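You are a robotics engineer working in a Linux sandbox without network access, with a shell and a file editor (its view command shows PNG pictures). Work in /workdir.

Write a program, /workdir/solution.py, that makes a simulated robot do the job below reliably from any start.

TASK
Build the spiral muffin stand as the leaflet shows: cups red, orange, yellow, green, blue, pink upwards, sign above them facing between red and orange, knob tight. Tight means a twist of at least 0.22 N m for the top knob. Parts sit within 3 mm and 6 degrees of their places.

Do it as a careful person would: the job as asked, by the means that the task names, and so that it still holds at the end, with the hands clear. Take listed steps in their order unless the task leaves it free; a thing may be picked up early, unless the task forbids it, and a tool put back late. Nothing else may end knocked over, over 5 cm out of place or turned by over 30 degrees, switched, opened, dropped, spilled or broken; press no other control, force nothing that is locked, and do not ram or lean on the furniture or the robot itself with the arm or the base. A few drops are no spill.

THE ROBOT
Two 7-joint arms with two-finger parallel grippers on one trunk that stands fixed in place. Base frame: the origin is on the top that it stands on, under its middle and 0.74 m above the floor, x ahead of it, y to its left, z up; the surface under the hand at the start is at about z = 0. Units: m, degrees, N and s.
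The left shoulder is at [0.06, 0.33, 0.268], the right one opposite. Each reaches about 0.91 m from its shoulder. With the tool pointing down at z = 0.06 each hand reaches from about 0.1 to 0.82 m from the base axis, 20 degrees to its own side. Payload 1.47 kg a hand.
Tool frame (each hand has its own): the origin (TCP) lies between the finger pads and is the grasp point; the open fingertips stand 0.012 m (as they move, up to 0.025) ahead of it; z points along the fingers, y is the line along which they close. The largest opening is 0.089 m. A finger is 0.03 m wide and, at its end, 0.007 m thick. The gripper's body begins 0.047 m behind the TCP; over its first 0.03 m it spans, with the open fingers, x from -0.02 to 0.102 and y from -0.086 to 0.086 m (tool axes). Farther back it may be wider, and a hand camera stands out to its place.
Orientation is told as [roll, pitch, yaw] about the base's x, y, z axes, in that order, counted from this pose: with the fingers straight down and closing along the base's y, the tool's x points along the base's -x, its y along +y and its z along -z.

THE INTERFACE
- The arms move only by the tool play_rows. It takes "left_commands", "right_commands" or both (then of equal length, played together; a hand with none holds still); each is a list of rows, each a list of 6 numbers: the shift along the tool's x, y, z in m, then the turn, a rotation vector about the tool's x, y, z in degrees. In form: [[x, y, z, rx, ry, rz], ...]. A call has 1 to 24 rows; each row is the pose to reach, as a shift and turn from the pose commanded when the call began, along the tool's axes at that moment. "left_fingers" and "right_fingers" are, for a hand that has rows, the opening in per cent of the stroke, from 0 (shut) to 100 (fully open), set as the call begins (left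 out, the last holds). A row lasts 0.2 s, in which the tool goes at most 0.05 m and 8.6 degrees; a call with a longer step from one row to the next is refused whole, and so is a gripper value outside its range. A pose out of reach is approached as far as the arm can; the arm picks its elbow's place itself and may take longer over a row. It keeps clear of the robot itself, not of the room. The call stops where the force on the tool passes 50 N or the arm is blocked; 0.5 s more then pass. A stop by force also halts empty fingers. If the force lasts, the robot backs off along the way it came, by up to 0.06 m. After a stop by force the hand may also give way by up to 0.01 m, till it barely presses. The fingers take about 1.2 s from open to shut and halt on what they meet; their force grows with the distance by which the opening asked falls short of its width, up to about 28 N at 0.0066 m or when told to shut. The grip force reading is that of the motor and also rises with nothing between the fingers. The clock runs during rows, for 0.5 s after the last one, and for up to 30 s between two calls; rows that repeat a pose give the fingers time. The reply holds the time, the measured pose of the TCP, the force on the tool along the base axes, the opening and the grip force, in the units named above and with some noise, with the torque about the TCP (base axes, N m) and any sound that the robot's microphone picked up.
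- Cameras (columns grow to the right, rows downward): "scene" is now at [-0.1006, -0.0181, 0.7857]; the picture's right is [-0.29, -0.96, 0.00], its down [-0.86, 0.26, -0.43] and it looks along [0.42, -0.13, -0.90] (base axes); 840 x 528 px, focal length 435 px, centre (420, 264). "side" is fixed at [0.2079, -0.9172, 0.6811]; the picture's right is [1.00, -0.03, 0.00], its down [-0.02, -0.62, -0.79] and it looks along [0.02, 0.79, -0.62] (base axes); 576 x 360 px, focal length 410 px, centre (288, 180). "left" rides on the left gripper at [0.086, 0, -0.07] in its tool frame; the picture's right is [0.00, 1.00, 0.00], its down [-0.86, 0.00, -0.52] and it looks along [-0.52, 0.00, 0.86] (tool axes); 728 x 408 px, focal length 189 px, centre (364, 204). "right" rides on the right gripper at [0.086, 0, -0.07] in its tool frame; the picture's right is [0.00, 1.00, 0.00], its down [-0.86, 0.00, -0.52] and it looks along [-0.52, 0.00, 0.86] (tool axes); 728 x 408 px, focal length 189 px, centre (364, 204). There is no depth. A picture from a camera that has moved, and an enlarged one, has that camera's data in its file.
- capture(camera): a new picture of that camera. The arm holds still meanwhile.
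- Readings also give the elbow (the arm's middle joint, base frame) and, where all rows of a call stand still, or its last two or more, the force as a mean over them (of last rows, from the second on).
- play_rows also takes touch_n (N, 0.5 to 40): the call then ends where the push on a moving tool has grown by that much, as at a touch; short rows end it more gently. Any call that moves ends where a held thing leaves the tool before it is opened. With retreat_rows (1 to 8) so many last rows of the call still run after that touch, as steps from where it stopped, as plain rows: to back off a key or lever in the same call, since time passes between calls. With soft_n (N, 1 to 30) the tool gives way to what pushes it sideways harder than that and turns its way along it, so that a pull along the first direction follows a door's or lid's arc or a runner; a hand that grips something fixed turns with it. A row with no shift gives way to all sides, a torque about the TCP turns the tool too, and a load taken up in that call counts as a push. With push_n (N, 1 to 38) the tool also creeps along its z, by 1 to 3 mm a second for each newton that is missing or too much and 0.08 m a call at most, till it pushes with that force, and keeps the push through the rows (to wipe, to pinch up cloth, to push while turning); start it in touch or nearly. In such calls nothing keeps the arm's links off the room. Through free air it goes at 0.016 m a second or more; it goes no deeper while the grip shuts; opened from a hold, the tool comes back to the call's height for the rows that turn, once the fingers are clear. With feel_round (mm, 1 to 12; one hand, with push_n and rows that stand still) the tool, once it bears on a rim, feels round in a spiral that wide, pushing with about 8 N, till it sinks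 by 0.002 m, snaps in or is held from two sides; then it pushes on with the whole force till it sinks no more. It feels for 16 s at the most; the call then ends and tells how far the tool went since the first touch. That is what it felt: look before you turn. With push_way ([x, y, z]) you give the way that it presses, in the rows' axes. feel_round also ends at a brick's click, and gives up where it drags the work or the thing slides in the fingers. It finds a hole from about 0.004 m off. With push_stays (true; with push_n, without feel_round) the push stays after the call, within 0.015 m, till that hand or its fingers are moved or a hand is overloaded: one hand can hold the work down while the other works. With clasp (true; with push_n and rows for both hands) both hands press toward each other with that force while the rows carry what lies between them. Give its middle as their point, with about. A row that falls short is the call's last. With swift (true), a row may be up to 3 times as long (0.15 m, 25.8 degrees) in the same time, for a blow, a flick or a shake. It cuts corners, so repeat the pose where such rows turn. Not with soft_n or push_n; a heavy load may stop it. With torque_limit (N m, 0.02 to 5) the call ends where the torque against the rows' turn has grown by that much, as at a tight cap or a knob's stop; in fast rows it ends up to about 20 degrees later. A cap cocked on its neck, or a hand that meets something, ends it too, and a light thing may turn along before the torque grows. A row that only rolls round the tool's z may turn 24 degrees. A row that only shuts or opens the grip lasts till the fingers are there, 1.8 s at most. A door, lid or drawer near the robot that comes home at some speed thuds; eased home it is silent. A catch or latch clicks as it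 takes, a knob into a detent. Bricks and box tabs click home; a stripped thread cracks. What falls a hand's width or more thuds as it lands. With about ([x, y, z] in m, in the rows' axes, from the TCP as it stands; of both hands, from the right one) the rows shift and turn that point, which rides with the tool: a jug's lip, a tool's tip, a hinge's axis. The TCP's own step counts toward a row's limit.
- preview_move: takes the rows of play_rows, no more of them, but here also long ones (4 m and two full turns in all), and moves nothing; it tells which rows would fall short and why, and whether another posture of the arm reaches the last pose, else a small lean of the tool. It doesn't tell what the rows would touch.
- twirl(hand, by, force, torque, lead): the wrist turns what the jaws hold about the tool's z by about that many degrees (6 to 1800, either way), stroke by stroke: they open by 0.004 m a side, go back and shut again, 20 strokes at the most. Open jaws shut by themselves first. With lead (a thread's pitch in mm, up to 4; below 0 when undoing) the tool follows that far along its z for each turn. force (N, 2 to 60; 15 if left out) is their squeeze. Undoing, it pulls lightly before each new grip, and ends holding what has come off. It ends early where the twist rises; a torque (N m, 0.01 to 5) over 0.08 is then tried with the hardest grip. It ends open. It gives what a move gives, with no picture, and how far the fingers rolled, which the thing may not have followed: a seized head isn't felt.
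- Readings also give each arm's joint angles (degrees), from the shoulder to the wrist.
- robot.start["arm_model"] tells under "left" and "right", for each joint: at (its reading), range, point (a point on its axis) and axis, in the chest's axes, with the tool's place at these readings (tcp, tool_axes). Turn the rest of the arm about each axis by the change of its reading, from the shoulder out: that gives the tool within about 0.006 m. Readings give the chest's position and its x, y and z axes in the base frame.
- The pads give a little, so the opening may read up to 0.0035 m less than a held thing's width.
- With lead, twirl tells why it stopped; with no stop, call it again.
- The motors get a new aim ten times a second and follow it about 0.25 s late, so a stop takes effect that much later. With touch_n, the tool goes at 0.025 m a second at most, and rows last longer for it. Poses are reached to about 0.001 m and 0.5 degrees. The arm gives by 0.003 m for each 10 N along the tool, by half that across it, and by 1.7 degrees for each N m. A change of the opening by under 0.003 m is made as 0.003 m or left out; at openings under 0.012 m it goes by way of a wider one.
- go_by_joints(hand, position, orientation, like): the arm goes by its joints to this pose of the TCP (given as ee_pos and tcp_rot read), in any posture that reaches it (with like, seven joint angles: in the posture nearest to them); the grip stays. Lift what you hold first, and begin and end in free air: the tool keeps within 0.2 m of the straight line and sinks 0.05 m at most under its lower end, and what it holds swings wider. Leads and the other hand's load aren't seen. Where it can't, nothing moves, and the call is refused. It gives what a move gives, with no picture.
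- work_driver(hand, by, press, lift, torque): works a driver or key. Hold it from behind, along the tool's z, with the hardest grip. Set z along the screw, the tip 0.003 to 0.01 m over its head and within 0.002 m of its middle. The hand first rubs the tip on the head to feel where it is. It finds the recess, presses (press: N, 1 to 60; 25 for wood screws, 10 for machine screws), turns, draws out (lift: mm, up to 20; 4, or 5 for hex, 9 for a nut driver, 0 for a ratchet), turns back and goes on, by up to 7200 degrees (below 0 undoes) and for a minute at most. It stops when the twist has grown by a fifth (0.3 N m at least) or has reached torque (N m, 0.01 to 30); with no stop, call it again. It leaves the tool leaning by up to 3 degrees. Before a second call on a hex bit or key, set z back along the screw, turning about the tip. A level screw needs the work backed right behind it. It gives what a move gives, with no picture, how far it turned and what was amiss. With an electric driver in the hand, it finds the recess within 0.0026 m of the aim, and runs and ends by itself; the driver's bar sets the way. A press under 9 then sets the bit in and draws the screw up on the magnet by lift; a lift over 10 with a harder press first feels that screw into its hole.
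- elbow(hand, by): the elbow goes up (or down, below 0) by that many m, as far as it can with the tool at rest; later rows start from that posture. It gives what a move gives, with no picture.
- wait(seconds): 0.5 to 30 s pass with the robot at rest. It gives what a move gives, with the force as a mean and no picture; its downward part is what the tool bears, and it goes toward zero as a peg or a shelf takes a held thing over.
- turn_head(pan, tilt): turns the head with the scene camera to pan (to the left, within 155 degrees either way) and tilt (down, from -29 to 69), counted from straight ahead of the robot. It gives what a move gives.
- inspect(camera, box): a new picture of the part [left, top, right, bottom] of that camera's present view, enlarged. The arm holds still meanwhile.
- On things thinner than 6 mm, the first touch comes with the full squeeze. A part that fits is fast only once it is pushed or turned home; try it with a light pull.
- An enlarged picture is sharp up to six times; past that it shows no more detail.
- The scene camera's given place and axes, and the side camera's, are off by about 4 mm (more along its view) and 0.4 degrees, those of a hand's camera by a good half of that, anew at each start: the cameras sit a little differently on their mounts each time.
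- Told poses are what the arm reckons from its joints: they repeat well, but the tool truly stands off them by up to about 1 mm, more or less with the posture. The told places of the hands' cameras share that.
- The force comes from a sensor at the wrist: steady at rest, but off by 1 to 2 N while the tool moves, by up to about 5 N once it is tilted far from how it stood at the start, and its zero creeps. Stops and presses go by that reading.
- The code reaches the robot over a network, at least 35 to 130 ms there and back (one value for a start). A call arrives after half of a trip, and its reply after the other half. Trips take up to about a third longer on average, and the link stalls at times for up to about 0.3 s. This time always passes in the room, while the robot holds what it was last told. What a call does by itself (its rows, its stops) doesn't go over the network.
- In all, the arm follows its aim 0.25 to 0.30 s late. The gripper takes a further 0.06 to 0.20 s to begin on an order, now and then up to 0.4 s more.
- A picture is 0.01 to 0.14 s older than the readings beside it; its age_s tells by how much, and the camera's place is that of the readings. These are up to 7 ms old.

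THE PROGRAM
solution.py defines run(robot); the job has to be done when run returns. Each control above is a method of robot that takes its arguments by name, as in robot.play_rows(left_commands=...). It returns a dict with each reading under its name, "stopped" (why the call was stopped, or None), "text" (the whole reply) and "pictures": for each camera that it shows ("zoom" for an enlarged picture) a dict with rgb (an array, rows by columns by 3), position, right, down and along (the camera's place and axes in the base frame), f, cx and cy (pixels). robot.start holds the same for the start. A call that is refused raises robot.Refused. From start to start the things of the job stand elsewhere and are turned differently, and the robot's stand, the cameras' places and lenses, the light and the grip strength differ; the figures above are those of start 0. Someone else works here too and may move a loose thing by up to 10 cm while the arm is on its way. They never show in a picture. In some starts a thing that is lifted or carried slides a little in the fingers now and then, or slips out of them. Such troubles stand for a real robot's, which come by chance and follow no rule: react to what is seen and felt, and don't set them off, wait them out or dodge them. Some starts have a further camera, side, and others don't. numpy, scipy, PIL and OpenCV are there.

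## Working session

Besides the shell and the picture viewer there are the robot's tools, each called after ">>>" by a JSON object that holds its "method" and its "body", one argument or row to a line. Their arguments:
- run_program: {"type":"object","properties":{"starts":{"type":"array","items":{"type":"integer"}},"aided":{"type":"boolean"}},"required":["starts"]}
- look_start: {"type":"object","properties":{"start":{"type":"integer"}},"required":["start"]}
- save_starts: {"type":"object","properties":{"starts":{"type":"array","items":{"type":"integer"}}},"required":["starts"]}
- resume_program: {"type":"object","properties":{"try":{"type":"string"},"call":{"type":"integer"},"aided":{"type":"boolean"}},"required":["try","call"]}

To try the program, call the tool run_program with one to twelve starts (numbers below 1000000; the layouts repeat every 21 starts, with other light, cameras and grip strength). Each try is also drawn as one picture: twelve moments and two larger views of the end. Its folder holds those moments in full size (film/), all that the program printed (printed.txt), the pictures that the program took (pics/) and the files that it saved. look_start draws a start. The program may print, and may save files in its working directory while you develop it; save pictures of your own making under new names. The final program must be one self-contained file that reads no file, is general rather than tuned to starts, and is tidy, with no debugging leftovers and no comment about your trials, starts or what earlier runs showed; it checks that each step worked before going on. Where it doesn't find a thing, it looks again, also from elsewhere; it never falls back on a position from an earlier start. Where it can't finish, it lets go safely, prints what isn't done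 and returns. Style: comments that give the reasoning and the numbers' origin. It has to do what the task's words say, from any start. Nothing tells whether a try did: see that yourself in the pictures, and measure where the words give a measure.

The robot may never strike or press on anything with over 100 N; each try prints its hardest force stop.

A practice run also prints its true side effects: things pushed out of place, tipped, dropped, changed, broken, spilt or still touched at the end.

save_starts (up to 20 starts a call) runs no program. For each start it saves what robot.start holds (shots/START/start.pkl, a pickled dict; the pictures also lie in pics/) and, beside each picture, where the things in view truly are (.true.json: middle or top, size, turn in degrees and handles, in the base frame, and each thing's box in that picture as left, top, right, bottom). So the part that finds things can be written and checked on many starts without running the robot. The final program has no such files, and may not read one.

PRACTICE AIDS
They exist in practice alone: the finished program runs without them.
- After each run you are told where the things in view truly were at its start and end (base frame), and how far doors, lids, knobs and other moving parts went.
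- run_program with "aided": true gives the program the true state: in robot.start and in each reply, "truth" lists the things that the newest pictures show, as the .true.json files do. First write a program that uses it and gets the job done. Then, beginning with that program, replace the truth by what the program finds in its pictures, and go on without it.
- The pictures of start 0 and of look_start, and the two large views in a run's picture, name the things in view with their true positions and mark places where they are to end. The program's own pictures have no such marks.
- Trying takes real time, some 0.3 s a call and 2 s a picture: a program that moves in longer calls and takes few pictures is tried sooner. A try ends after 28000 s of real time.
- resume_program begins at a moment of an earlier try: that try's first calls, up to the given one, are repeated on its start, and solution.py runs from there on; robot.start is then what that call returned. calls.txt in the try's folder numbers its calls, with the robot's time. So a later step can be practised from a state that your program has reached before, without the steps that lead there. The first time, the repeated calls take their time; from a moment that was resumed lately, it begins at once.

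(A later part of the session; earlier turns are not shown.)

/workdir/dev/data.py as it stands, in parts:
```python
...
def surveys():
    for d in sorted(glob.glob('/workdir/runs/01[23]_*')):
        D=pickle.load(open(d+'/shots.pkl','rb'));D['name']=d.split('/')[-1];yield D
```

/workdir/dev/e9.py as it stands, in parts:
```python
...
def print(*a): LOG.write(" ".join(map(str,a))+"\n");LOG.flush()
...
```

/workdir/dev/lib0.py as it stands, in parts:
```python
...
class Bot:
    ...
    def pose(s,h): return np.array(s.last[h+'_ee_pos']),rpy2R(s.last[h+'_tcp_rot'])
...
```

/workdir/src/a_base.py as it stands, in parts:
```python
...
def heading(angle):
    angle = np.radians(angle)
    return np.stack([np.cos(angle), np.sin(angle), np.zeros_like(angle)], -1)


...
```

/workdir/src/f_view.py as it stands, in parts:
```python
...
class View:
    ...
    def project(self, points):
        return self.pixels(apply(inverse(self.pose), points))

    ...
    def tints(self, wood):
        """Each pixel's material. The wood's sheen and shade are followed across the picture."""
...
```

```bash
cd /workdir && cat src/f_view.py src/f_yfind.py src/g_rig.py
```

```text
# ---------------------------------------------------------------------------------------------
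# Pictures. Colours count as logarithms (lightness, red over green, yellow over blue) and against
# the table's wood, so that neither a camera's brightness nor its cast matters.
# ---------------------------------------------------------------------------------------------
MIX = np.float32([[1 / 3, 1 / 3, 1 / 3], [1, -1, 0], [0.5, 0.5, -1]])
TINTS = [  # medians of each material, some also under glare; brass counts as yellow
    ("wood", 0, 0, 0), ("cream", 0.55, -0.18, -0.29), ("grey", 0, -0.26, -0.39), ("black", -0.65, -0.27, -0.38),
    ("yellow", -0.1, 0.01, 0.55), ("yellow", -0.6, 0.17, 0.6), ("orange", -0.3, 0.36, 0.62),
    ("red", -0.2, 0.58, 0.04), ("red", 0, 0.36, -0.08), ("pink", 0.1, 0.28, -0.32),
    ("green", -0.3, -0.62, -0.15), ("green", 0, -0.47, -0.22), ("blue", 0, -0.45, -0.85)]
TINT_WEIGHTS = np.float32([0.35, 1.6, 1.0])  # shade changes lightness most, and red over green least


def sample(image, pixels):
    """The image at a two-dimensional array of pixel positions."""
    return cv2.remap(image, pixels.astype(np.float32), None, cv2.INTER_LINEAR, borderMode=cv2.BORDER_REPLICATE)


class View:
    def __init__(self, picture, camera, mount=np.zeros(6)):
        self.camera, self.rgb = camera, picture["rgb"]
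        self.size = np.array(self.rgb.shape[1::-1])
        self.f, self.centre = picture["f"], np.array([picture["cx"], picture["cy"]]) - 0.5
        axes = np.c_[picture["right"], picture["down"], picture["along"]]
        self.told = pose_of(picture["position"], Rotation.from_matrix(axes).as_matrix())
        self.pose = self.told @ nudge(mount)
        self.blockers, self.balls = [], np.empty((0, 6))  # shapes with their poses; the robot's links
        self.fields = {}

    def colours(self):
        return cv2.transform(cv2.GaussianBlur(np.log(self.rgb.astype(np.float32) + 10), (0, 0), 1.2), MIX)

    def pixels(self, local):
        return self.centre + self.f * local[..., :2] / np.maximum(local[..., 2:], 1e-4)

    def project(self, points):
        return self.pixels(apply(inverse(self.pose), points))

    def scale(self, point):
        """Pixels to a metre at that point."""
        return self.f / max(apply(inverse(self.pose), point)[2], 0.02)

    def sees(self, points):
        pixels, eye = self.project(points), self.pose[:3, 3]
        seen = ((pixels > 3) & (pixels < self.size - 4)).all(1)
        for shape, pose in self.blockers:
            seen[seen] = ~shape.hides(apply(inverse(pose), points[seen]), apply(inverse(pose), eye))
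        if len(self.balls):
            sight, centres = points[seen] - eye, self.balls[:, :3] - eye
            along, length = unit(sight) @ centres.T, np.linalg.norm(sight, axis=1, keepdims=True)
            crossed = (centres ** 2).sum(1) - along ** 2 < self.balls[:, 5] ** 2
            seen[seen] = ~(crossed & (along > 0) & (along < length)).any(1)
        return seen

    def edges(self, shape, pose):
        """The shape's edge points in view (own frame), their pixels, and the edges' normals there."""
        points, tangents = shape.edges(apply(inverse(pose), self.pose[:3, 3]))
        seen = self.sees(apply(pose, points))
        points, tangents = points[seen], tangents[seen]
        pixels = self.project(apply(pose, points))
        along = unit(self.project(apply(pose, points + 1e-4 * tangents)) - pixels)
        return points, pixels, along[:, ::-1] * (-1, 1)

    def match(self, pixels, normals, reach):
        """Along each normal, within reach: the offset to the likeliest edge, and its steepness."""
        steps = np.arange(-reach - 2, reach + 3.0)
        across, aside = pixels[:, None] + steps[:, None] * normals[:, None], (normals[:, ::-1] * (2, -2))[:, None]
        profile = sum(sample(self.colours, across + side * aside) for side in (-1, 0, 1)) / 3
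        slope = np.linalg.norm(profile[:, 2:] - profile[:, :-2], axis=2) / 2
        before, here, after, steps = slope[:, :-2], slope[:, 1:-1], slope[:, 2:], steps[2:-2]
        worth = np.sqrt(here * (here >= before) * (here > after)) * np.exp(-0.7 * (steps / reach) ** 2)
        best = np.arange(len(worth)), worth.argmax(1)
        top = 0.5 * (before - after)[best] / np.minimum((before - 2 * here + after)[best], -1e-9)
        return steps[best[1]] + top.clip(-0.5, 0.5), here[best] * (worth[best] > 0)

    def field(self, shrink):
        """The picture's edges at a smaller size: for each pixel the cosine and sine of twice their
        direction, fading for slopes under 0.04 a pixel, which the wood's grain stays below."""
        if shrink not in self.fields:
            small = cv2.GaussianBlur(self.colours, (0, 0), 0.8 * shrink - 0.7)[::shrink, ::shrink]
            down, right = np.gradient(small, axis=(0, 1))
            twice = np.dstack([(right ** 2 - down ** 2).sum(2), 2 * (right * down).sum(2)])
            self.fields[shrink] = twice / ((right ** 2 + down ** 2).sum(2, keepdims=True) + 0.04 ** 2)
        return self.fields[shrink]

    def wood(self):
        """The colour of the table's middle, from what is brownish there."""
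        grid = np.mgrid[0.1:0.5:0.01, -0.6:0.6:0.01, 0:1].reshape(3, -1).T
        colours = sample(self.colours, self.project(grid[self.sees(grid)])[None])[0]
        return np.median(colours[(np.abs(colours[:, 1:] - (0.21, 0.42)) < (0.14, 0.25)).all(1)], 0)

    def tints(self, wood):
        """Each pixel's material. The wood's sheen and shade are followed across the picture."""
        known = np.float32([tint[1:] for tint in TINTS])
        colours = self.colours - np.float32(wood)
        for _ in range(2):
            bare = np.exp(-(((colours * TINT_WEIGHTS)[::8, ::8] / 0.14) ** 2).sum(2, keepdims=True))
            drift = cv2.GaussianBlur(np.dstack([colours[::8, ::8] * bare, bare]), (0, 0), 5)
            colours = colours - cv2.resize(drift[..., :3] / (drift[..., 3:] + 0.03), tuple(self.size))
        nearest = (colours @ (known * TINT_WEIGHTS ** 2).T - ((known * TINT_WEIGHTS) ** 2).sum(1) / 2).argmax(2)
        return np.array([tint[0] for tint in TINTS])[nearest]


def search(view, shape, pose, reach, step, turns=(0.0,)):
    """The place within reach of pose, and the turn, at which the shape's edges lie best on the
    picture's, with a score that runs up to 1."""
    shrink = int(max(1, round(view.scale(pose[:3, 3]) * step / 1.5)))
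    field = view.field(shrink)
    steps = np.linspace(-reach, reach, 2 * int(reach / step) + 1)
    shifts = np.array([(x, y, 0) for x in steps for y in steps])
    best = 0.0, pose
    for angle in turns:
        turned = pose @ upright(0, 0, 0, angle)
        points, _, normals = view.edges(shape, turned)
        if len(points) >= 20:
            keep = np.linspace(0, len(points) - 1, min(len(points), 200)).astype(int)
            (cos, sin), pixels = normals[keep].T, view.project(apply(turned, points[keep]) + shifts[:, None])
            scores = (sample(field, pixels / shrink) * np.c_[cos ** 2 - sin ** 2, 2 * cos * sin]).sum(2).mean(1)
            best = max(best, (scores.max(), shifted(turned, shifts[scores.argmax()])), key=lambda pair: pair[0])
    return best


def refine(views, shape, pose, play, reach=0.002, mount_play=np.zeros(6)):
    """Fits a shape to the edges in the views. play tells how far its shift and turn may be off
    (0 keeps one as it is), mount_play the same for the camera's mount. Gives the pose, the share
    of its edges that the pictures bear out, and the change of the mount."""
    play, change, support = np.r_[play, mount_play], np.zeros(12), 0.0
    free = np.flatnonzero(play)

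    def relative(view, change):
        return inverse(view.pose @ nudge(change[6:])) @ pose @ nudge(change[:6])

    for narrowing in (1, 1, 0.6, 0.35, 0.2, 0.1, 0.1):
        normal, pull, borne_out = np.eye(len(free)), -change[free] / play[free], [np.zeros(1)]
        for view in views:
            points, pixels, normals = view.edges(shape, view.pose @ relative(view, change))
            if not len(points):
                continue
            window = max(3, int(narrowing * reach * view.scale(apply(pose, points.mean(0)))))
            offsets, slopes = view.match(pixels, normals, window)
            moved = [view.pixels(apply(relative(view, change + 0.01 * play * (np.arange(12) == i)), points)) for i in free]
            rates = 100 * ((np.array(moved) - pixels) * normals).sum(2).T
            # Faint and far-off edges count little. Neighbours along an edge err together, so
            # each counts as good to 3 pixels only.
            weights = slopes ** 2 / (slopes ** 2 + 0.03 ** 2) / (1 + (offsets / (0.35 * window)) ** 2) / 3 ** 2
            normal += rates.T @ (weights[:, None] * rates)
            pull += rates.T @ (weights * offsets)
            borne_out.append((slopes > 0.015) & (np.abs(offsets) < max(1.2, 0.6 * window)))
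        change[free] += play[free] * np.linalg.solve(normal, pull)
        support = np.concatenate(borne_out).mean()
    return pose @ nudge(change[:6]), support, change[6:]


def on_table(kind, shift, angle):
    """The play of a thing that stands flat."""
    return np.array([shift, shift, 0, 0, 0, angle if kind.period else 0])


def paints_of(name):
    return {"foot": ("grey", "cream", "black"), "arm": ("cream",), "sign": ("black",)}.get(
        name, (name.split()[0],) if name.split()[0] in COLOURS else ("yellow",))


def spot(view, wood, names):
    """Everything in the view that might be one of the named things, standing on the table, as
    (score, part). Patches of its colour propose places, and its edges have to bear them out."""
    tints, found = view.tints(wood), []
    bare, cell = np.float32(tints == "wood"), 0.003
    grid = np.moveaxis(np.mgrid[-0.1:0.8:cell, -0.95:0.95:cell, 0:1], 0, -1)[:, :, 0]
    for name in names:
        kind = KIT[name]
        paint, radius = np.float32(np.isin(tints, paints_of(name))), kind.bulk[0][2] / 1000
        pixels = view.project(grid + (0, 0, 0.6 * kind.height))
        inside = ((pixels > 0) & (pixels < view.size)).all(2)
        patch = cv2.GaussianBlur(sample(paint, pixels) * inside, (0, 0), 0.6 * radius / cell)
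        around = cv2.GaussianBlur(sample(bare, pixels), (0, 0), (radius + 0.015) / cell)
        seeds = grid[(patch == ndimage.maximum_filter(patch, int(radius / cell))) & (patch > 0.3) & (around > 0.25)]
        ring = heading(np.arange(0, 360, 45.0))
        tops = np.concatenate([ring * 0.7 * r + (x, y, h) for x, y, r, h in kind.bulk]) / 1000
        turns = np.arange(0, kind.period or 1, 6.0)
        for seed in seeds[view.sees(seeds + (0, 0, kind.height))]:
            shares = sample(paint, view.project(carry(np.array([upright(*seed, yaw) for yaw in turns]), tops))).mean(1)
            if shares.max() < 0.35:
                continue
            likely = turns[shares > shares.max() - 0.25] if kind.period > 60 else turns[::3]
            score, pose = search(view, kind.shape, upright(*seed, 0), 0.008 + 0.3 * radius, 0.0015, likely)
            if score > 0.2:
                pose, support, _ = refine([view], kind.shape, pose, on_table(kind, 0.005, 10), 0.004)
                share = sample(paint, view.project(apply(pose, tops))[None]).mean()
                in_view = len(view.edges(kind.shape, pose)[0]) / len(kind.shape.edges(apply(inverse(pose), view.pose[:3, 3]))[0])
                found.append((support * min(1, share / 0.7) * min(1, in_view / 0.8), Part(name, kind, pose), score, support, share))
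    return found


# ---------------------------------------------------------------------------------------------
# The robot's controls and readings, in terms of poses.
# ---------------------------------------------------------------------------------------------
class Trouble(Exception):
    """A step did not work out; it may be tried again in another way."""


class Rig:
    def __init__(self, robot):
        self.robot, self.state = robot, dict(robot.start)
        chest = np.array(robot.start["chest position"])
        self.arms = {hand: Arm(robot.start["arm_model"][hand], chest) for hand in HANDS}
        self.lenses = {camera: View(picture, camera) for camera, picture in robot.start["pictures"].items()}
        self.eyes = {hand: inverse(self.tool(hand)) @ self.lenses[hand].told for hand in HANDS}
        self.mounts = {camera: np.zeros(6) for camera in self.lenses}  # errors of the told places

    def call(self, control, **arguments):
        """Gives the reason why the call was stopped, or None."""
        try:
            self.state.update({"stopped": None, **getattr(self.robot, control)(**arguments)})
        except self.robot.Refused as refusal:
            raise Trouble(f"{control} was refused: {refusal}") from None
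        return self.state["stopped"]

    def tool(self, hand):
        return pose_of(self.state[hand + "_ee_pos"], turn("xyz", self.state[hand + "_tcp_rot"]) @ TOOL_DOWN)

    def joints(self, hand):
        return np.array(self.state[hand + "_joint angles"])

    def width(self, hand):
        return self.state[hand + "_width"]

    def opening(self, hand):
        return round(self.width(hand), 3)

    def force(self, hand):
        return np.array(self.state[hand + "_wrist_force"])

    def rows(self, hand, target, step):
        """A straight line of rows. They count from the commanded pose; reckoning them from the
        measured one takes out the arm's steady error."""
        change = change_of(inverse(self.tool(hand)) @ target)
        count = int(np.ceil(max(np.linalg.norm(change[:3]) / step, np.linalg.norm(change[3:]) / 6, 1e-6)))
        return np.linspace(0, change, min(count, 23) + 1)[1:].tolist()

    def glide(self, hand, target, step=0.025, **options):
        rows = self.rows(hand, target, step)
        return self.call("play_rows", **{hand + "_commands": rows + rows[-1:]}, **options)

    def reaches(self, hand, target):
        self.call("preview_move", **{hand + "_commands": self.rows(hand, target, 0.025)})
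        return "short" not in self.state["text"]

    def jaws(self, hand, opening):
        self.call("play_rows", **{hand + "_commands": [[0.0] * 6], hand + "_fingers": min(100.0, 100 * opening / STROKE)})

    def swing(self, hand, start, goal):
        """Goes straight in joint angles, in pieces so short that the tool's way is nearly straight too."""
        tools = self.arms[hand].frames(np.linspace(start, goal, 3))[:, 7]
        if np.linalg.norm(tools[1, :3, 3] - tools[::2, :3, 3].mean(0)) > 0.04 or np.abs(goal - start).max() > 150:
            self.swing(hand, start, (start + goal) / 2)
            return self.swing(hand, (start + goal) / 2, goal)
        angles = Rotation.from_matrix(tools[2, :3, :3] @ TOOL_DOWN).as_euler("xyz", degrees=True)
        stop = self.call("go_by_joints", hand=hand, position=tools[2, :3, 3].tolist(),
                         orientation=angles.tolist(), like=goal.tolist())
        if stop or np.abs(self.joints(hand) - goal).max() > 12:
            raise Trouble(f"the {hand} arm did not arrive ({stop})")

    def photo(self, camera, point=None, radius=0.0):
        """A new picture; with a point, enlarged till a ball of that radius round it just fits."""
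        lens = self.lenses[camera]
        if point is None:
            self.call("capture", camera=camera)
            self.lenses[camera] = View(self.state["pictures"][camera], camera, self.mounts[camera])
            return self.lenses[camera]
        local = apply(inverse(self.tool(camera) @ self.eyes[camera] if camera in HANDS else lens.told), point)
        # Things look larger towards the edge of a wide picture; detail ends at six times.
        share = np.clip(2 * radius * lens.f * np.linalg.norm(local) / local[2] ** 2 / lens.size[1], 1 / 6, 1)
        half = share * lens.size / 2
        middle = lens.pixels(local).clip(half, lens.size - half)
        self.call("inspect", camera=camera, box=np.r_[middle - half, middle + half].round().astype(int).tolist())
        return View(self.state["pictures"]["zoom"], camera, self.mounts[camera])
```

```bash
cd /workdir && for f in dev/data.py dev/e9.py dev/t6.py dev/t2.py dev/t3.py dev/lay.py dev/showshots.py mont.py; do echo "### $f"; cat $f; done; ls runs/013_start105; cat runs/013_start105/log.txt
```

```text
### dev/data.py
import pickle,glob,sys,time
sys.path.insert(0,'/workdir/dev')
def truth_parts(L):
    out=[]
    for t in L:
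        n=t['name'].replace('muffin ','').replace('stand ','').replace('name ','').replace('top ','');c=np.array(t['centre']);y=t['yaw']
        if n=='arm': c=c-0.0415*heading(y)
        if n=='sign': y-=90;c=c-0.00125*heading(y)
        p=Part(n,KIT[n],upright(c[0],c[1],t['foot_top_z'][0],y))
        if not any(o.name==n and np.linalg.norm(o.pose[:3,3]-p.pose[:3,3])<.01 for o in out): out.append(p)
    return out
def surveys():
    for d in sorted(glob.glob('/workdir/runs/01[23]_*')):
        D=pickle.load(open(d+'/shots.pkl','rb'));D['name']=d.split('/')[-1];yield D
### dev/e9.py
import pickle,time
LOG=open("log.txt","w")
def print(*a): LOG.write(" ".join(map(str,a))+"\n");LOG.flush()
def run(robot):
    rig=Rig(robot);room=Room(rig);shots=[];T={}
    def note(r):
        for t in r.get('truth') or []: T[(t['name'],tuple(np.round(t['centre'],2)))]=t
    note(robot.start)
    def snap(tag,cam,*a):
        v=rig.photo(cam,*a);note(rig.state)
        shots.append(dict(tag=tag,cam=cam,pic=v.picture,state={k:x for k,x in rig.state.items() if k not in('pictures','truth')}))
        return v
    def go(h,q):
        t=time.time();r=room.route(h,q);print('route',h,None if r is None else r.round(0).tolist(),'%.1fs'%(time.time()-t))
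        for a,b in zip(r,r[1:]):
            rig.swing(h,a,b);print('  off',np.abs(rig.joints(h)-b).max().round(1),rig.state['time'])
    for h in HANDS:
        p=rig.tool(h)[:3,3];tg=pose_of((min(p[0],0.36),p[1],0.42),turn('y',20)@TOOL_DOWN)
        print(h,rig.joints(h),rig.reaches(h,tg),rig.glide(h,tg),rig.joints(h))
    for h in HANDS:
        v=snap('first',h);snap('firstz',h,v.told[:3,3]*(1,1,0)-(0.03,0,0),0.27)
    snap('first','scene')
    f=[t for t in T.values() if 'foot' in t['name']][0];pose=upright(*f['centre'][:2],0,f['yaw'])
    room.parts=[Part('foot',FOOT,pose),Part('post',POST,pose)]
    H=np.zeros(CELLS[:2]);H[85:]=TALLEST;H[110:]=9;room.set_clutter(H)
    ys=[t['centre'][1] for t in T.values()];yc=(max(ys)+min(ys))/2
    for h,s in zip(HANDS,(1,-1)):
        eye=np.array([0.27,yc+s*0.33,0.52])
        tools=[]
        for yaw in (0,20,-20,180,160,200):
            t=pose_of((0,0,0),turn('z',yaw)@turn('y',15)@TOOL_DOWN);t[:3,3]=eye-(t@rig.eyes[h])[:3,3];tools.append(t)
        c,e=room.visits(h,np.array(tools),0.0,rig.opening(h));print(h,c.round(2))
        if np.isfinite(c.min()):
            go(h,e[c.argmin()]);v=snap('side',h);snap('sidez',h,eye*(1,1,0),0.27)
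    for h in HANDS:
        a=rig.arms[h];best=None
        for q1 in range(-90,91,15):
            q=np.array([q1,-20,0,55,0,145,0.]);B=a.balls(a.frames(q))[0];k=np.hypot(*(B[:,:2]-a.shoulder[:2]).T)>0.03;B=B[k]
            d=np.minimum(np.hypot(*(B[:,:2]-pose[:2,3]).T),np.abs(B[:,1])+.1).min()
            if best is None or d>best[0]:best=(d,q)
        go(h,best[1])
    snap('parked','scene');snap('parkedz','scene',np.array([.3,yc+.22,0]),.27);snap('parkedz','scene',np.array([.3,yc-.22,0]),.27)
    pickle.dump(dict(shots=shots,truth=list(T.values()),start={k:v for k,v in robot.start.items()}),open('shots.pkl','wb'))
### dev/t6.py
for f in 'a_base b_shape c_parts d_arm e_room f_view f_yfind'.split(): exec(open(f'/workdir/src/{f}.py').read())
exec(open('/workdir/dev/data.py').read())
def draw(view,shape,pose,im=None,col=(0,255,0),k=1):
    im=cv2.resize(view.rgb[...,::-1],None,fx=k,fy=k,interpolation=cv2.INTER_CUBIC) if im is None else im
    for u in (view.edges(shape,pose)[1]+.5)*k-.5: cv2.circle(im,(int(round(u[0]*4)),int(round(u[1]*4))),3,col,-1,cv2.LINE_AA,2)
    return im
if __name__=='__main__':
  ims=[]
  for D in list(surveys())[:3]:
    wood={}
    for s in D['shots']:
        v=View(s['pic'],s['cam'])
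        if s['cam'] not in wood: wood[s['cam']]=v.wood()
        if s['tag'] in('firstz','sidez'):
            t=time.time();F=spot(v,wood[s['cam']],['red tin','green tin','foot','knob']);im=v.rgb[...,::-1].copy()
            for f in F:
                if f[0]>.25: print(s['tag'],f[1].name,f[1].pose[:2,3].round(3),np.round([f[0],*f[2:]],2));draw(v,f[1].kind.shape,f[1].pose,im)
            ims.append(im)
  cv2.imwrite('/tmp/a.png',np.vstack([np.hstack(ims[i:i+2]) for i in range(0,6,2)]))
### dev/t2.py
import pickle,time,sys
sys.path.insert(0,'/workdir/dev')
from lay import layout
for f in 'a_base b_shape c_parts d_arm e_room'.split(): exec(open(f'/workdir/src/{f}.py').read())
class FakeRig:
    def __init__(s,st):
        s.arms={h:Arm(st['arm_model'][h],np.array(st['chest position'])) for h in HANDS}
        s.q={h:np.array([0,-20,0,55,0,145,0.]) for h in HANDS}
    def joints(s,h): return s.q[h]
    def opening(s,h): return 0.05
def truth_parts(L):
    out=[]
    for t in L:
        n=t['name'].replace('muffin ','').replace('stand ','').replace('name ','');c=np.array(t['centre']);y=t['yaw']
        if n=='arm': c=c-0.0415*heading(y)
        if n=='sign': y-=90;c=c-0.00125*heading(y)
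        out.append(Part(n,KIT[n],upright(c[0],c[1],0,y)))
    return out
if __name__=='__main__':
  print(len(hand_balls(0.05)))
  for s in map(int,sys.argv[1:]):
    st=pickle.load(open(f'/workdir/shots/{s}/start.pkl','rb'));rig=FakeRig(st);room=Room(rig)
    room.parts=truth_parts(layout(s));foot=[p for p in room.parts if p.name=='foot'][0];post=Part('post',POST,foot.pose);room.parts.append(post)
    for h in HANDS:
        a=rig.arms[h];best=None
        for q1 in range(-120,121,15):
            q=np.array([q1,-20,0,55,0,145,0.]);rig.q[h]=q;B=room.body(h)
            B=B[(np.hypot(*(B[:,:2]-a.shoulder[:2]).T)>0.03)]
            d=np.sort(np.hypot(*(B[:,:2]-foot.pose[:2,3]).T))[:30].mean()
            if best is None or d>best[0]:best=(d,q)
        rig.q[h]=best[1]
    print('layout',s,foot.pose[:2,3],[rig.q[h][0] for h in HANDS]);t=time.time()
    for p in room.parts:
        if p.kind in(FOOT,POST):continue
        if p.kind in(ARM,THICK): G=[(a,38) for a in range(0,360,10)]
        elif p.kind is CUP: G=[(a,t_) for a in range(0,360,15) for t_ in(0,25,-25)]
        elif p.kind is SIGN: G=[(a,t_) for a in(90,270) for t_ in(0,15,-15,30)]
        else: G=[(a,0) for a in range(0,360,10)]
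        gs=np.array([grasp_of(p.kind,*g) for g in G]);loads=np.array([apply(inverse(g),p.kind.shape.points[::8]) for g in gs])
        out=[]
        for h in HANDS:
            c,e=room.visits(h,p.pose@gs,0.09,round(p.kind.width+0.02,3),loads,[p]);out.append(f"{np.isfinite(c).sum():3d}/{len(G)} {c.min():.2f}")
        print('  %-13s'%p.name,p.pose[:2,3].round(2),out)
    print('  time',time.time()-t)
### dev/t3.py
import sys;A=sys.argv[1:];sys.argv=sys.argv[:1]
exec(open('/workdir/dev/t2.py').read())
def park(rig,room,foot):
    for h in HANDS:
        a=rig.arms[h];best=None
        for q1 in range(-120,121,15):
            q=np.array([q1,-20,0,55,0,145,0.]);rig.q[h]=q;B=room.body(h)
            B=B[(np.hypot(*(B[:,:2]-a.shoulder[:2]).T)>0.03)]
            d=np.hypot(*(B[:,:2]-foot.pose[:2,3]).T)-B[:,5];d=np.minimum(d,np.abs(B[:,1])-B[:,5]+.1).min()
            if best is None or d>best[0]:best=(d,q)
        rig.q[h]=best[1]
for s in map(int,A):
    st=pickle.load(open(f'/workdir/shots/{s}/start.pkl','rb'));rig=FakeRig(st);room=Room(rig)
    foot=[p for p in truth_parts(layout(s)) if p.name=='foot'][0];post=Part('post',POST,foot.pose);park(rig,room,foot)
    print('layout',s,foot.pose[:2,3],[float(rig.q[h][0]) for h in HANDS]);t=time.time()
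    for k in range(6):
        room.parts=[foot,post];line=''
        steps=[('arm',foot.pose@upright(0,0,.04+.026*i,60*(k+i))) for i in range(6)]
        steps+=[(c+' cup',steps[i][1]@upright(PEG_OUT,0,PEG_SEAT,0)) for i,c in enumerate(COLOURS)]+[('sign',foot.pose@upright(0,0,.196,60*k+30))]
        for i,(n,pose) in enumerate(steps):
            kind=KIT[n]
            if kind is ARM: G=[(a,38) for a in range(0,360,20)]
            elif kind is CUP: G=[(a,t_) for a in range(0,360,15) for t_ in(0,20,-20)]
            else: G=[(a,t_) for a in(90,270) for t_ in(0,15,-15,30)]
            gs=np.array([grasp_of(kind,*g) for g in G]);loads=np.array([apply(inverse(g),kind.shape.points[::8]) for g in gs])
            sp=[room.parts[2+i-6]] if kind is CUP else [post,room.parts[-1],room.parts[min(7,len(room.parts)-1)]]
            c=[room.visits(h,pose@gs,0.275-pose[2,3],round(kind.width+0.016,3),loads,sp)[0] for h in HANDS]
            line+=(' |' if i in(6,12) else '')+' %4.1f/%-4.1f'%(c[0].min(),c[1].min())
            room.parts.append(Part(n,kind,pose))
        print('  %4d'%wrap(yaw_of(steps[0][1])),line.replace(' inf','   -').replace('inf ','-   '))
    print('  time',time.time()-t,flush=True)
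### dev/lay.py
import json,glob,numpy as np,cv2,pickle
def layout(s):
    out={}
    for f in glob.glob(f'/workdir/shots/{s}/pics/*.true.json'):
        d=json.load(open(f))
        L=d if isinstance(d,list) else [v for v in d.values() if isinstance(v,list)][0]
        for t in L: out[(t['name'],tuple(t['centre']))]=t
    return list(out.values())
if __name__=='__main__':
    ims=[]
    for s in range(20):
        im=np.full((260,400,3),255,np.uint8);k=270
        P=lambda x,y:(int(200-y*k),int(230-x*k))
        for y in(.33,-.33): cv2.circle(im,P(.06,y),int(.05*k),(120,120,120),-1)
        cv2.circle(im,P(0,0),int(.05*k),(60,60,60),-1)
        L=layout(s)
        for t in L:
            x,y,z=t['centre'];n=t['name']
            col={'red':(0,0,255),'ora':(0,140,255),'yel':(0,220,220),'gre':(0,160,0),'blu':(255,0,0),'pin':(200,100,255)}.get(n[:3],(0,0,0))
            if 'arm' in n:
                d=np.array([np.cos(np.radians(t['yaw'])),np.sin(np.radians(t['yaw']))]);h=np.array([x,y])-.0415*d
                cv2.circle(im,P(*h),4,col,-1);cv2.line(im,P(*h),P(*(h+.095*d)),col,2)
            else: cv2.circle(im,P(x,y),int(t['size'][0]/2*k),col if 'collar' not in n else (0,150,180),1 if 'foot' in n else -1)
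        cv2.putText(im,f'{s} n={len(L)}',(5,15),0,.5,(0,0,0));cv2.rectangle(im,(0,0),(399,259),(0,0,0))
        ims.append(im)
    cv2.imwrite('/tmp/a.png',np.vstack([np.hstack(ims[i:i+4]) for i in range(0,20,4)]))
### dev/showshots.py
import pickle,cv2,numpy as np,sys
D=pickle.load(open(sys.argv[1]+'/shots.pkl','rb'));S=D['shots'] if isinstance(D,dict) else D
if len(sys.argv)>2: S=[S[i] for i in eval(sys.argv[2])]
w,h,c=(606,340,3) if len(S)<=15 else (364,204,5)
ims=[]
for i,s in enumerate(S):
    im=cv2.resize(s['pic']['rgb'][...,::-1],(w,h),interpolation=cv2.INTER_AREA);cv2.putText(im,f"{i} {s['tag']} {s['cam']}",(3,12),0,.45,(0,255,255));ims.append(im)
while len(ims)%c: ims.append(ims[0]*0)
cv2.imwrite('/tmp/a.png',np.vstack([np.hstack(ims[i:i+c]) for i in range(0,len(ims),c)]))
### mont.py
import sys
from PIL import Image, ImageDraw
def mont(files,out,cols=2,scale=1.0,label=True):
    ims=[Image.open(f).convert('RGB') for f in files]
    ims=[i.resize((int(i.width*scale),int(i.height*scale)),Image.LANCZOS) if scale!=1 else i for i in ims]
    w=max(i.width for i in ims);h=max(i.height for i in ims)
    W=Image.new('RGB',(w*cols,h*((len(ims)+cols-1)//cols)))
    d=ImageDraw.Draw(W)
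    for j,i in enumerate(ims):
        W.paste(i,((j%cols)*w,(j//cols)*h))
        if label: d.text(((j%cols)*w+3,(j//cols)*h+3),'/'.join(files[j].split('/')[-3:]),fill=(255,255,0))
    W.save(out)
if __name__=='__main__':
    mont(sys.argv[4:],sys.argv[1],int(sys.argv[2]),float(sys.argv[3]))
calls.txt
film
film.png
log.txt
pics
printed.txt
shots.pkl
solution.py
left [  48.5  -15.9  -10.3  117.6   -2.8   77.9 -140.8] True None [  46.5   -1.2  -15.    85.4   10.7  112.6 -145.8]
right [  78.1  -35.3  -48.8  130.6  -26.7   75.9 -137.9] True None [  86.1  -23.2  -52.8   95.5   -6.9  114.8 -143.9]
left [0.41 0.35 0.42 0.3  0.31 0.3 ]
route left [[46.0, -1.0, -15.0, 85.0, 11.0, 113.0, -146.0], [15.0, -60.0, 16.0, 127.0, 3.0, 101.0, 45.0]] 0.0s
  off 0.6 10.9
right [0.41 0.35 0.42 0.3  0.3  0.3 ]
route right [[86.0, -23.0, -53.0, 96.0, -7.0, 115.0, -144.0], [-15.0, -60.0, -15.0, 127.0, -3.0, 101.0, -45.0]] 0.0s
  off 0.5 15.1
route left [[14.0, -60.0, 16.0, 127.0, 3.0, 101.0, 44.0], [-75.0, -20.0, 0.0, 55.0, 0.0, 145.0, 0.0]] 0.0s
  off 2.8 19.0
route right [[-14.0, -60.0, -16.0, 127.0, -3.0, 101.0, -45.0], [0.0, -20.0, 0.0, 55.0, 0.0, 145.0, 0.0]] 0.0s
  off 0.4 21.3
```

View /workdir/start0/pics/000_scene.png

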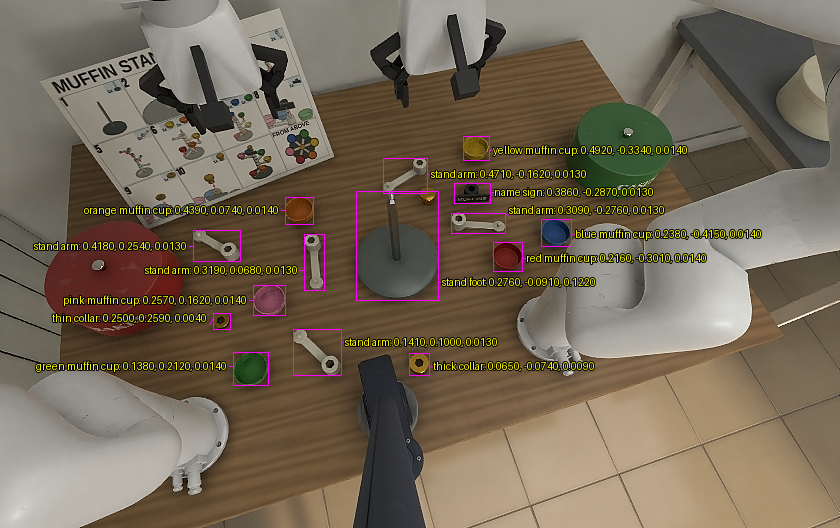

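```bash
cd /workdir && python dev/showshots.py runs/013_start105 && cat shots/0/pics/000_scene.true.json | head -60
```

```text
{"time_s": 0.0, "things": [{"name": "stand foot", "centre": [0.276, -0.091, 0.122], "size": [0.164, 0.164, 0.243], "yaw": -3.0, "tilt": 0, "foot_top_z": [0.0, 0.243], "box": [356, 191, 438, 300]}, {"name": "thick collar", "centre": [0.065, -0.074, 0.009], "size": [0.036, 0.036, 0.018], "yaw": -3.0, "tilt": 0, "foot_top_z": [0.0, 0.018], "box": [409, 353, 429, 375]}, {"name": "stand arm", "centre": [0.418, 0.254, 0.013], "size": [0.113, 0.03, 0.026], "yaw": 44.0, "tilt": 0, "foot_top_z": [0.0, 0.026], "box": [193, 230, 240, 261]}, {"name": "red muffin cup", "centre": [0.216, -0.301, 0.014], "size": [0.058, 0.058, 0.028], "yaw": -96.0, "tilt": 0, "foot_top_z": [0.0, 0.028], "box": [493, 242, 522, 271]}, {"name": "stand arm", "centre": [0.141, 0.1, 0.013], "size": [0.113, 0.03, 0.026], "yaw": 32.0, "tilt": 0, "foot_top_z": [0.0, 0.026], "box": [293, 329, 341, 375]}, {"name": "orange muffin cup", "centre": [0.439, 0.074, 0.014], "size": [0.058, 0.058, 0.028], "yaw": -65.0, "tilt": 0, "foot_top_z": [0.0, 0.028], "box": [285, 197, 313, 224]}, {"name": "stand arm", "centre": [0.319, 0.068, 0.013], "size": [0.113, 0.03, 0.026], "yaw": 173.0, "tilt": 0, "foot_top_z": [0.0, 0.026], "box": [304, 234, 324, 290]}, {"name": "yellow muffin cup", "centre": [0.492, -0.334, 0.014], "size": [0.058, 0.058, 0.028], "yaw": -85.0, "tilt": 0, "foot_top_z": [0.0, 0.028], "box": [463, 136, 489, 160]}, {"name": "stand arm", "centre": [0.12, -0.455, 0.013], "size": [0.113, 0.03, 0.026], "yaw": -148.0, "tilt": 0, "foot_top_z": [0.0, 0.026]}, {"name": "green muffin cup", "centre": [0.138, 0.212, 0.014], "size": [0.058, 0.058, 0.028], "yaw": -113.0, "tilt": 0, "foot_top_z":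 [0.0, 0.028], "box": [233, 352, 268, 385]}, {"name": "stand arm", "centre": [0.471, -0.162, 0.013], "size": [0.113, 0.03, 0.026], "yaw": 110.0, "tilt": 0, "foot_top_z": [0.0, 0.026], "box": [383, 158, 427, 193]}, {"name": "blue muffin cup", "centre": [0.238, -0.415, 0.014], "size": [0.058, 0.058, 0.028], "yaw": -82.0, "tilt": 0, "foot_top_z": [0.0, 0.028], "box": [541, 219, 571, 246]}, {"name": "stand arm", "centre": [0.309, -0.276, 0.013], "size": [0.113, 0.03, 0.026], "yaw": -111.0, "tilt": 0, "foot_top_z": [0.0, 0.026], "box": [451, 213, 505, 233]}, {"name": "pink muffin cup", "centre": [0.257, 0.162, 0.014], "size": [0.058, 0.058, 0.028], "yaw": -94.0, "tilt": 0, "foot_top_z": [0.0, 0.028], "box": [253, 285, 285, 315]}, {"name": "name sign", "centre": [0.386, -0.287, 0.013], "size": [0.076, 0.033, 0.026], "yaw": -104.0, "tilt": 0, "foot_top_z": [0.0, 0.026], "box": [454, 183, 490, 203]}, {"name": "thin collar", "centre": [0.25, 0.259, 0.004], "size": [0.03, 0.03, 0.008], "yaw": 16.0, "tilt": 0, "foot_top_z": [0.0, 0.008], "box": [213, 313, 230, 329]}]}
```

View /tmp/a.png

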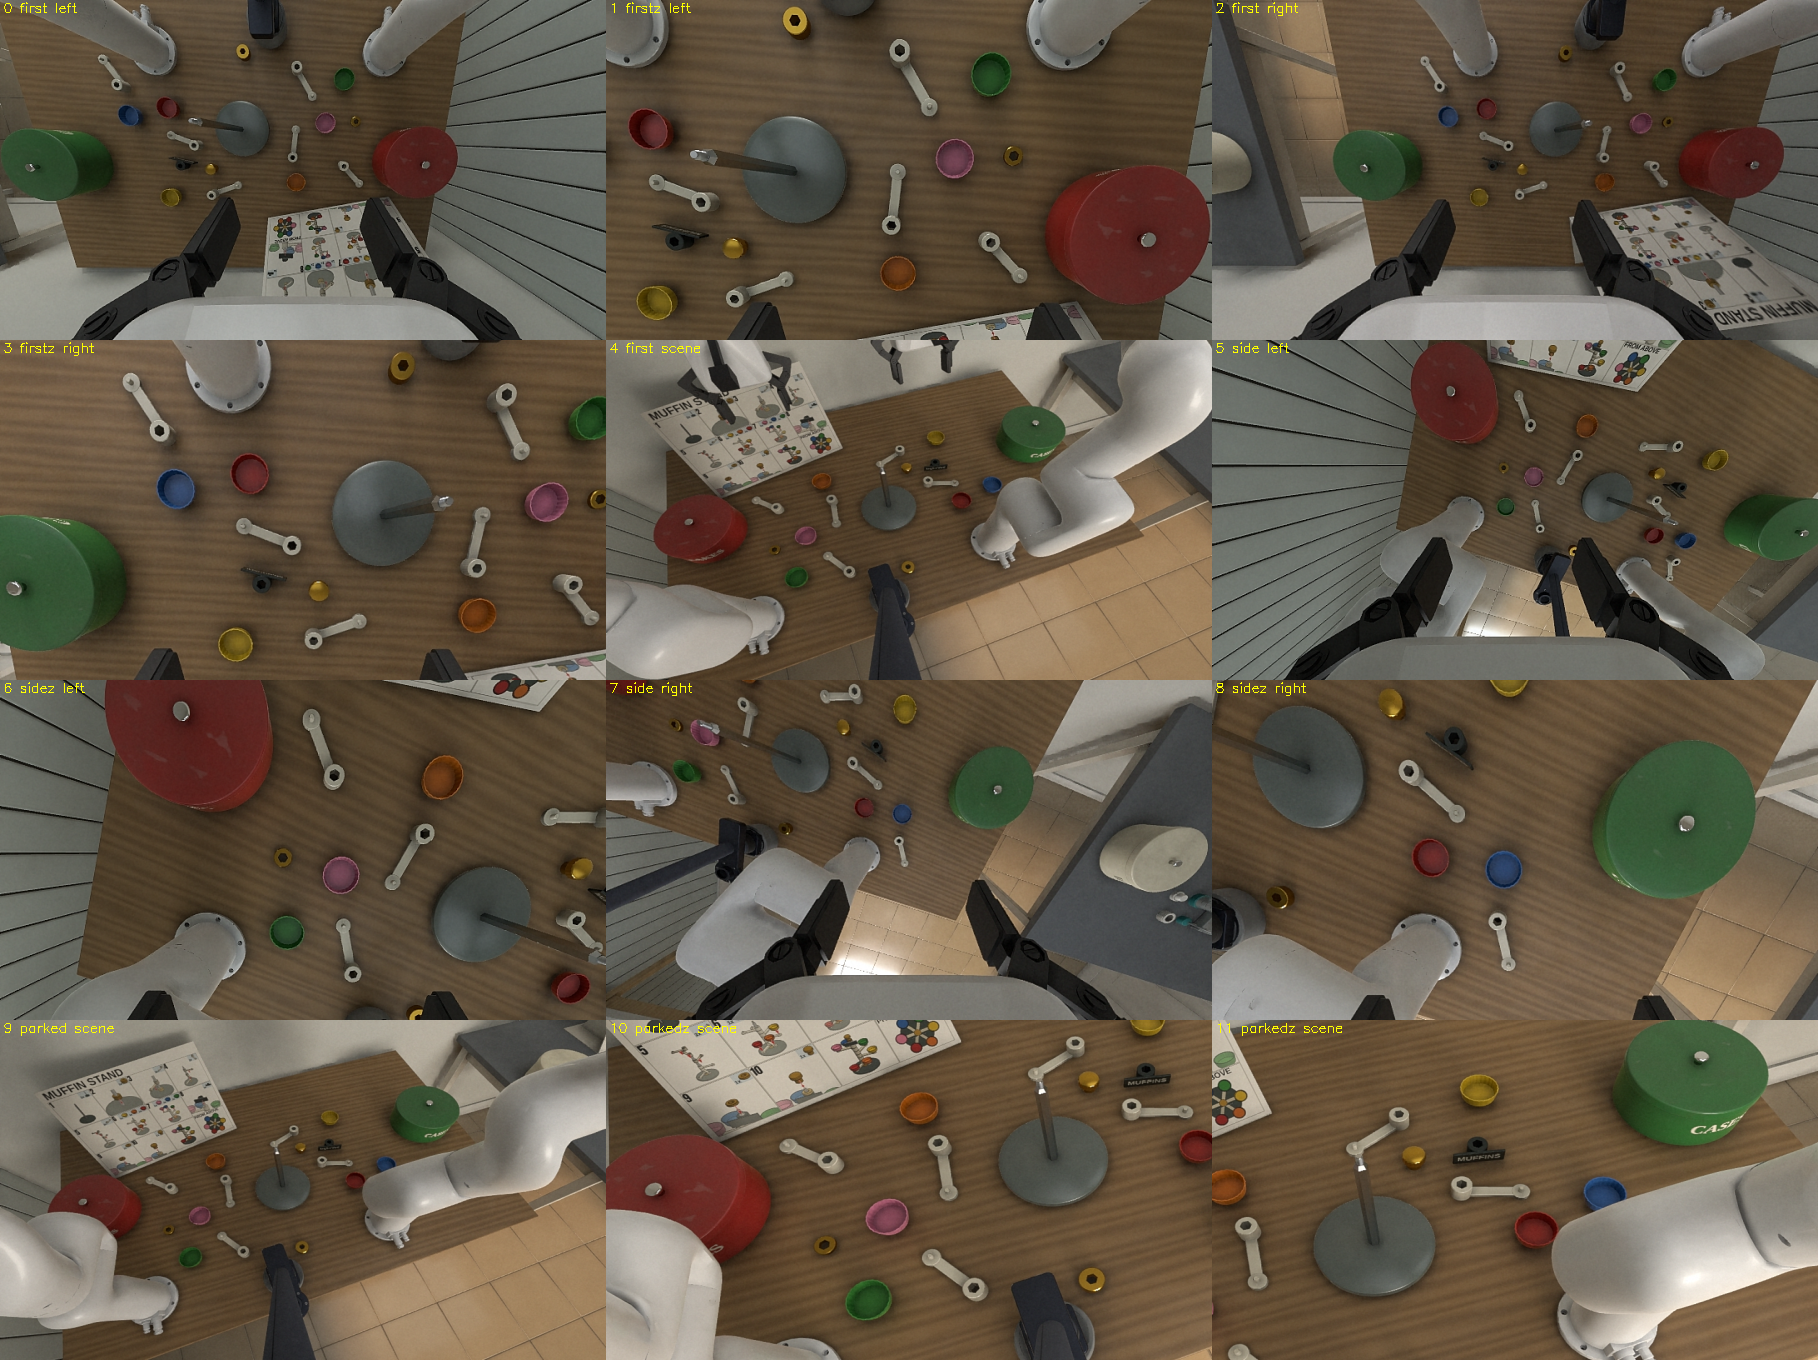

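```bash
cd /workdir && cat > dev/t7.py <<'EOF'
for f in 'a_base b_shape c_parts d_arm e_room f_view f_yfind'.split(): exec(open(f'/workdir/src/{f}.py').read())
exec(open('/workdir/dev/data.py').read())
from scipy.optimize import minimize
for D in surveys():
    wood={};V=[]
    for s in D['shots']:
        if s['tag'] in('first','side') :
            v=View(s['pic'],s['cam'])
            if s['cam'] not in wood: wood[s['cam']]=v.wood()
            V.append((v,v.tints(wood[s['cam']])))
    line=D['name']
    for col in('red','green'):
        M=[]
        for v,t in V:
            m=np.uint8(t==col);m=cv2.morphologyEx(m,cv2.MORPH_CLOSE,np.ones((5,5)));n,l,st,c=cv2.connectedComponentsWithStats(m)
            if n<2: continue
            i=1+st[1:,4].argmax()
            if st[i,4]>2500:
                pts=np.argwhere(l==i)[:,::-1];m=np.zeros_like(m);cv2.fillConvexPoly(m,cv2.convexHull(pts.astype(np.int32)),1);M.append((v,m,c[i]))
        if len(M)<2: line+=f' {col} none';continue
        P=[]
        for v,m,c in M:
            d=v.pose[:3,:3]@np.r_[(c-v.centre)/v.f,1];e=v.pose[:3,3];P.append(e+d*(0.06-e[2])/d[2])
        p0=np.median(P,0)
        def cost(p):
            ring=heading(np.arange(0,360,10.))*p[2]+(p[0],p[1],0);pts=np.r_[ring,ring+(0,0,p[3])];c=[]
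            for v,m,_ in M:
                k=np.zeros_like(m);cv2.fillConvexPoly(k,cv2.convexHull((v.project(pts)*16).astype(np.int32)),1,8,4)
                c.append((k^m).sum()/m.sum())
            return np.sum(np.minimum(c,0.25))
        x=np.r_[p0[:2],.09,.09];r=minimize(cost,x,method='Nelder-Mead',options=dict(initial_simplex=np.r_[[x],x+np.eye(4)*.015],xatol=3e-4,fatol=1e-3))
        line+=f'  {col} {r.x.round(3)} n{len(M)} {r.fun/len(M):.2f}'
    print(line,flush=True)
EOF
python dev/t7.py
```

```text
012_start22  red [0.32  0.774 0.101 0.081] n4 0.04  green [ 0.331 -0.273  0.1    0.083] n5 0.06
012_start33  red [0.367 0.515 0.096 0.091] n4 0.06  green [ 0.378 -0.523  0.097  0.09 ] n5 0.07
013_start105  red [0.372 0.423 0.102 0.079] n4 0.05  green [ 0.378 -0.623  0.097  0.091] n5 0.06
013_start107  red [0.372 0.323 0.102 0.079] n4 0.04  green [ 0.379 -0.72   0.097  0.089] n4 0.04
013_start108  red [0.37  0.62  0.1   0.083] n5 0.07  green [ 0.383 -0.428  0.099  0.084] n4 0.03
013_start109  red [0.371 0.619 0.099 0.082] n5 0.04  green [ 0.383 -0.427  0.098  0.087] n4 0.04
013_start111  red [0.373 0.623 0.1   0.077] n5 0.07  green [ 0.379 -0.422  0.098  0.089] n4 0.05
013_start112  red [0.372 0.721 0.1   0.086] n4 0.03  green [ 0.379 -0.323  0.096  0.09 ] n4 0.04
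013_start113  red [0.368 0.42  0.099 0.087] n4 0.08  green [ 0.381 -0.623  0.097  0.088] n4 0.04
013_start114  red [0.371 0.321 0.1   0.079] n4 0.04  green [ 0.381 -0.724  0.099  0.082] n4 0.05
013_start115  red [0.37  0.719 0.1   0.08 ] n4 0.03  green [ 0.382 -0.323  0.097  0.081] n4 0.04
013_start119  red [0.37  0.319 0.1   0.084] n4 0.05  green [ 0.382 -0.729  0.1    0.076] n4 0.04
013_start121  red [0.37  0.319 0.099 0.087] n4 0.03  green [ 0.379 -0.719  0.095  0.092] n4 0.06
013_start124  red [0.369 0.419 0.099 0.088] n4 0.05  green [ 0.382 -0.625  0.099  0.083] n5 0.05
```

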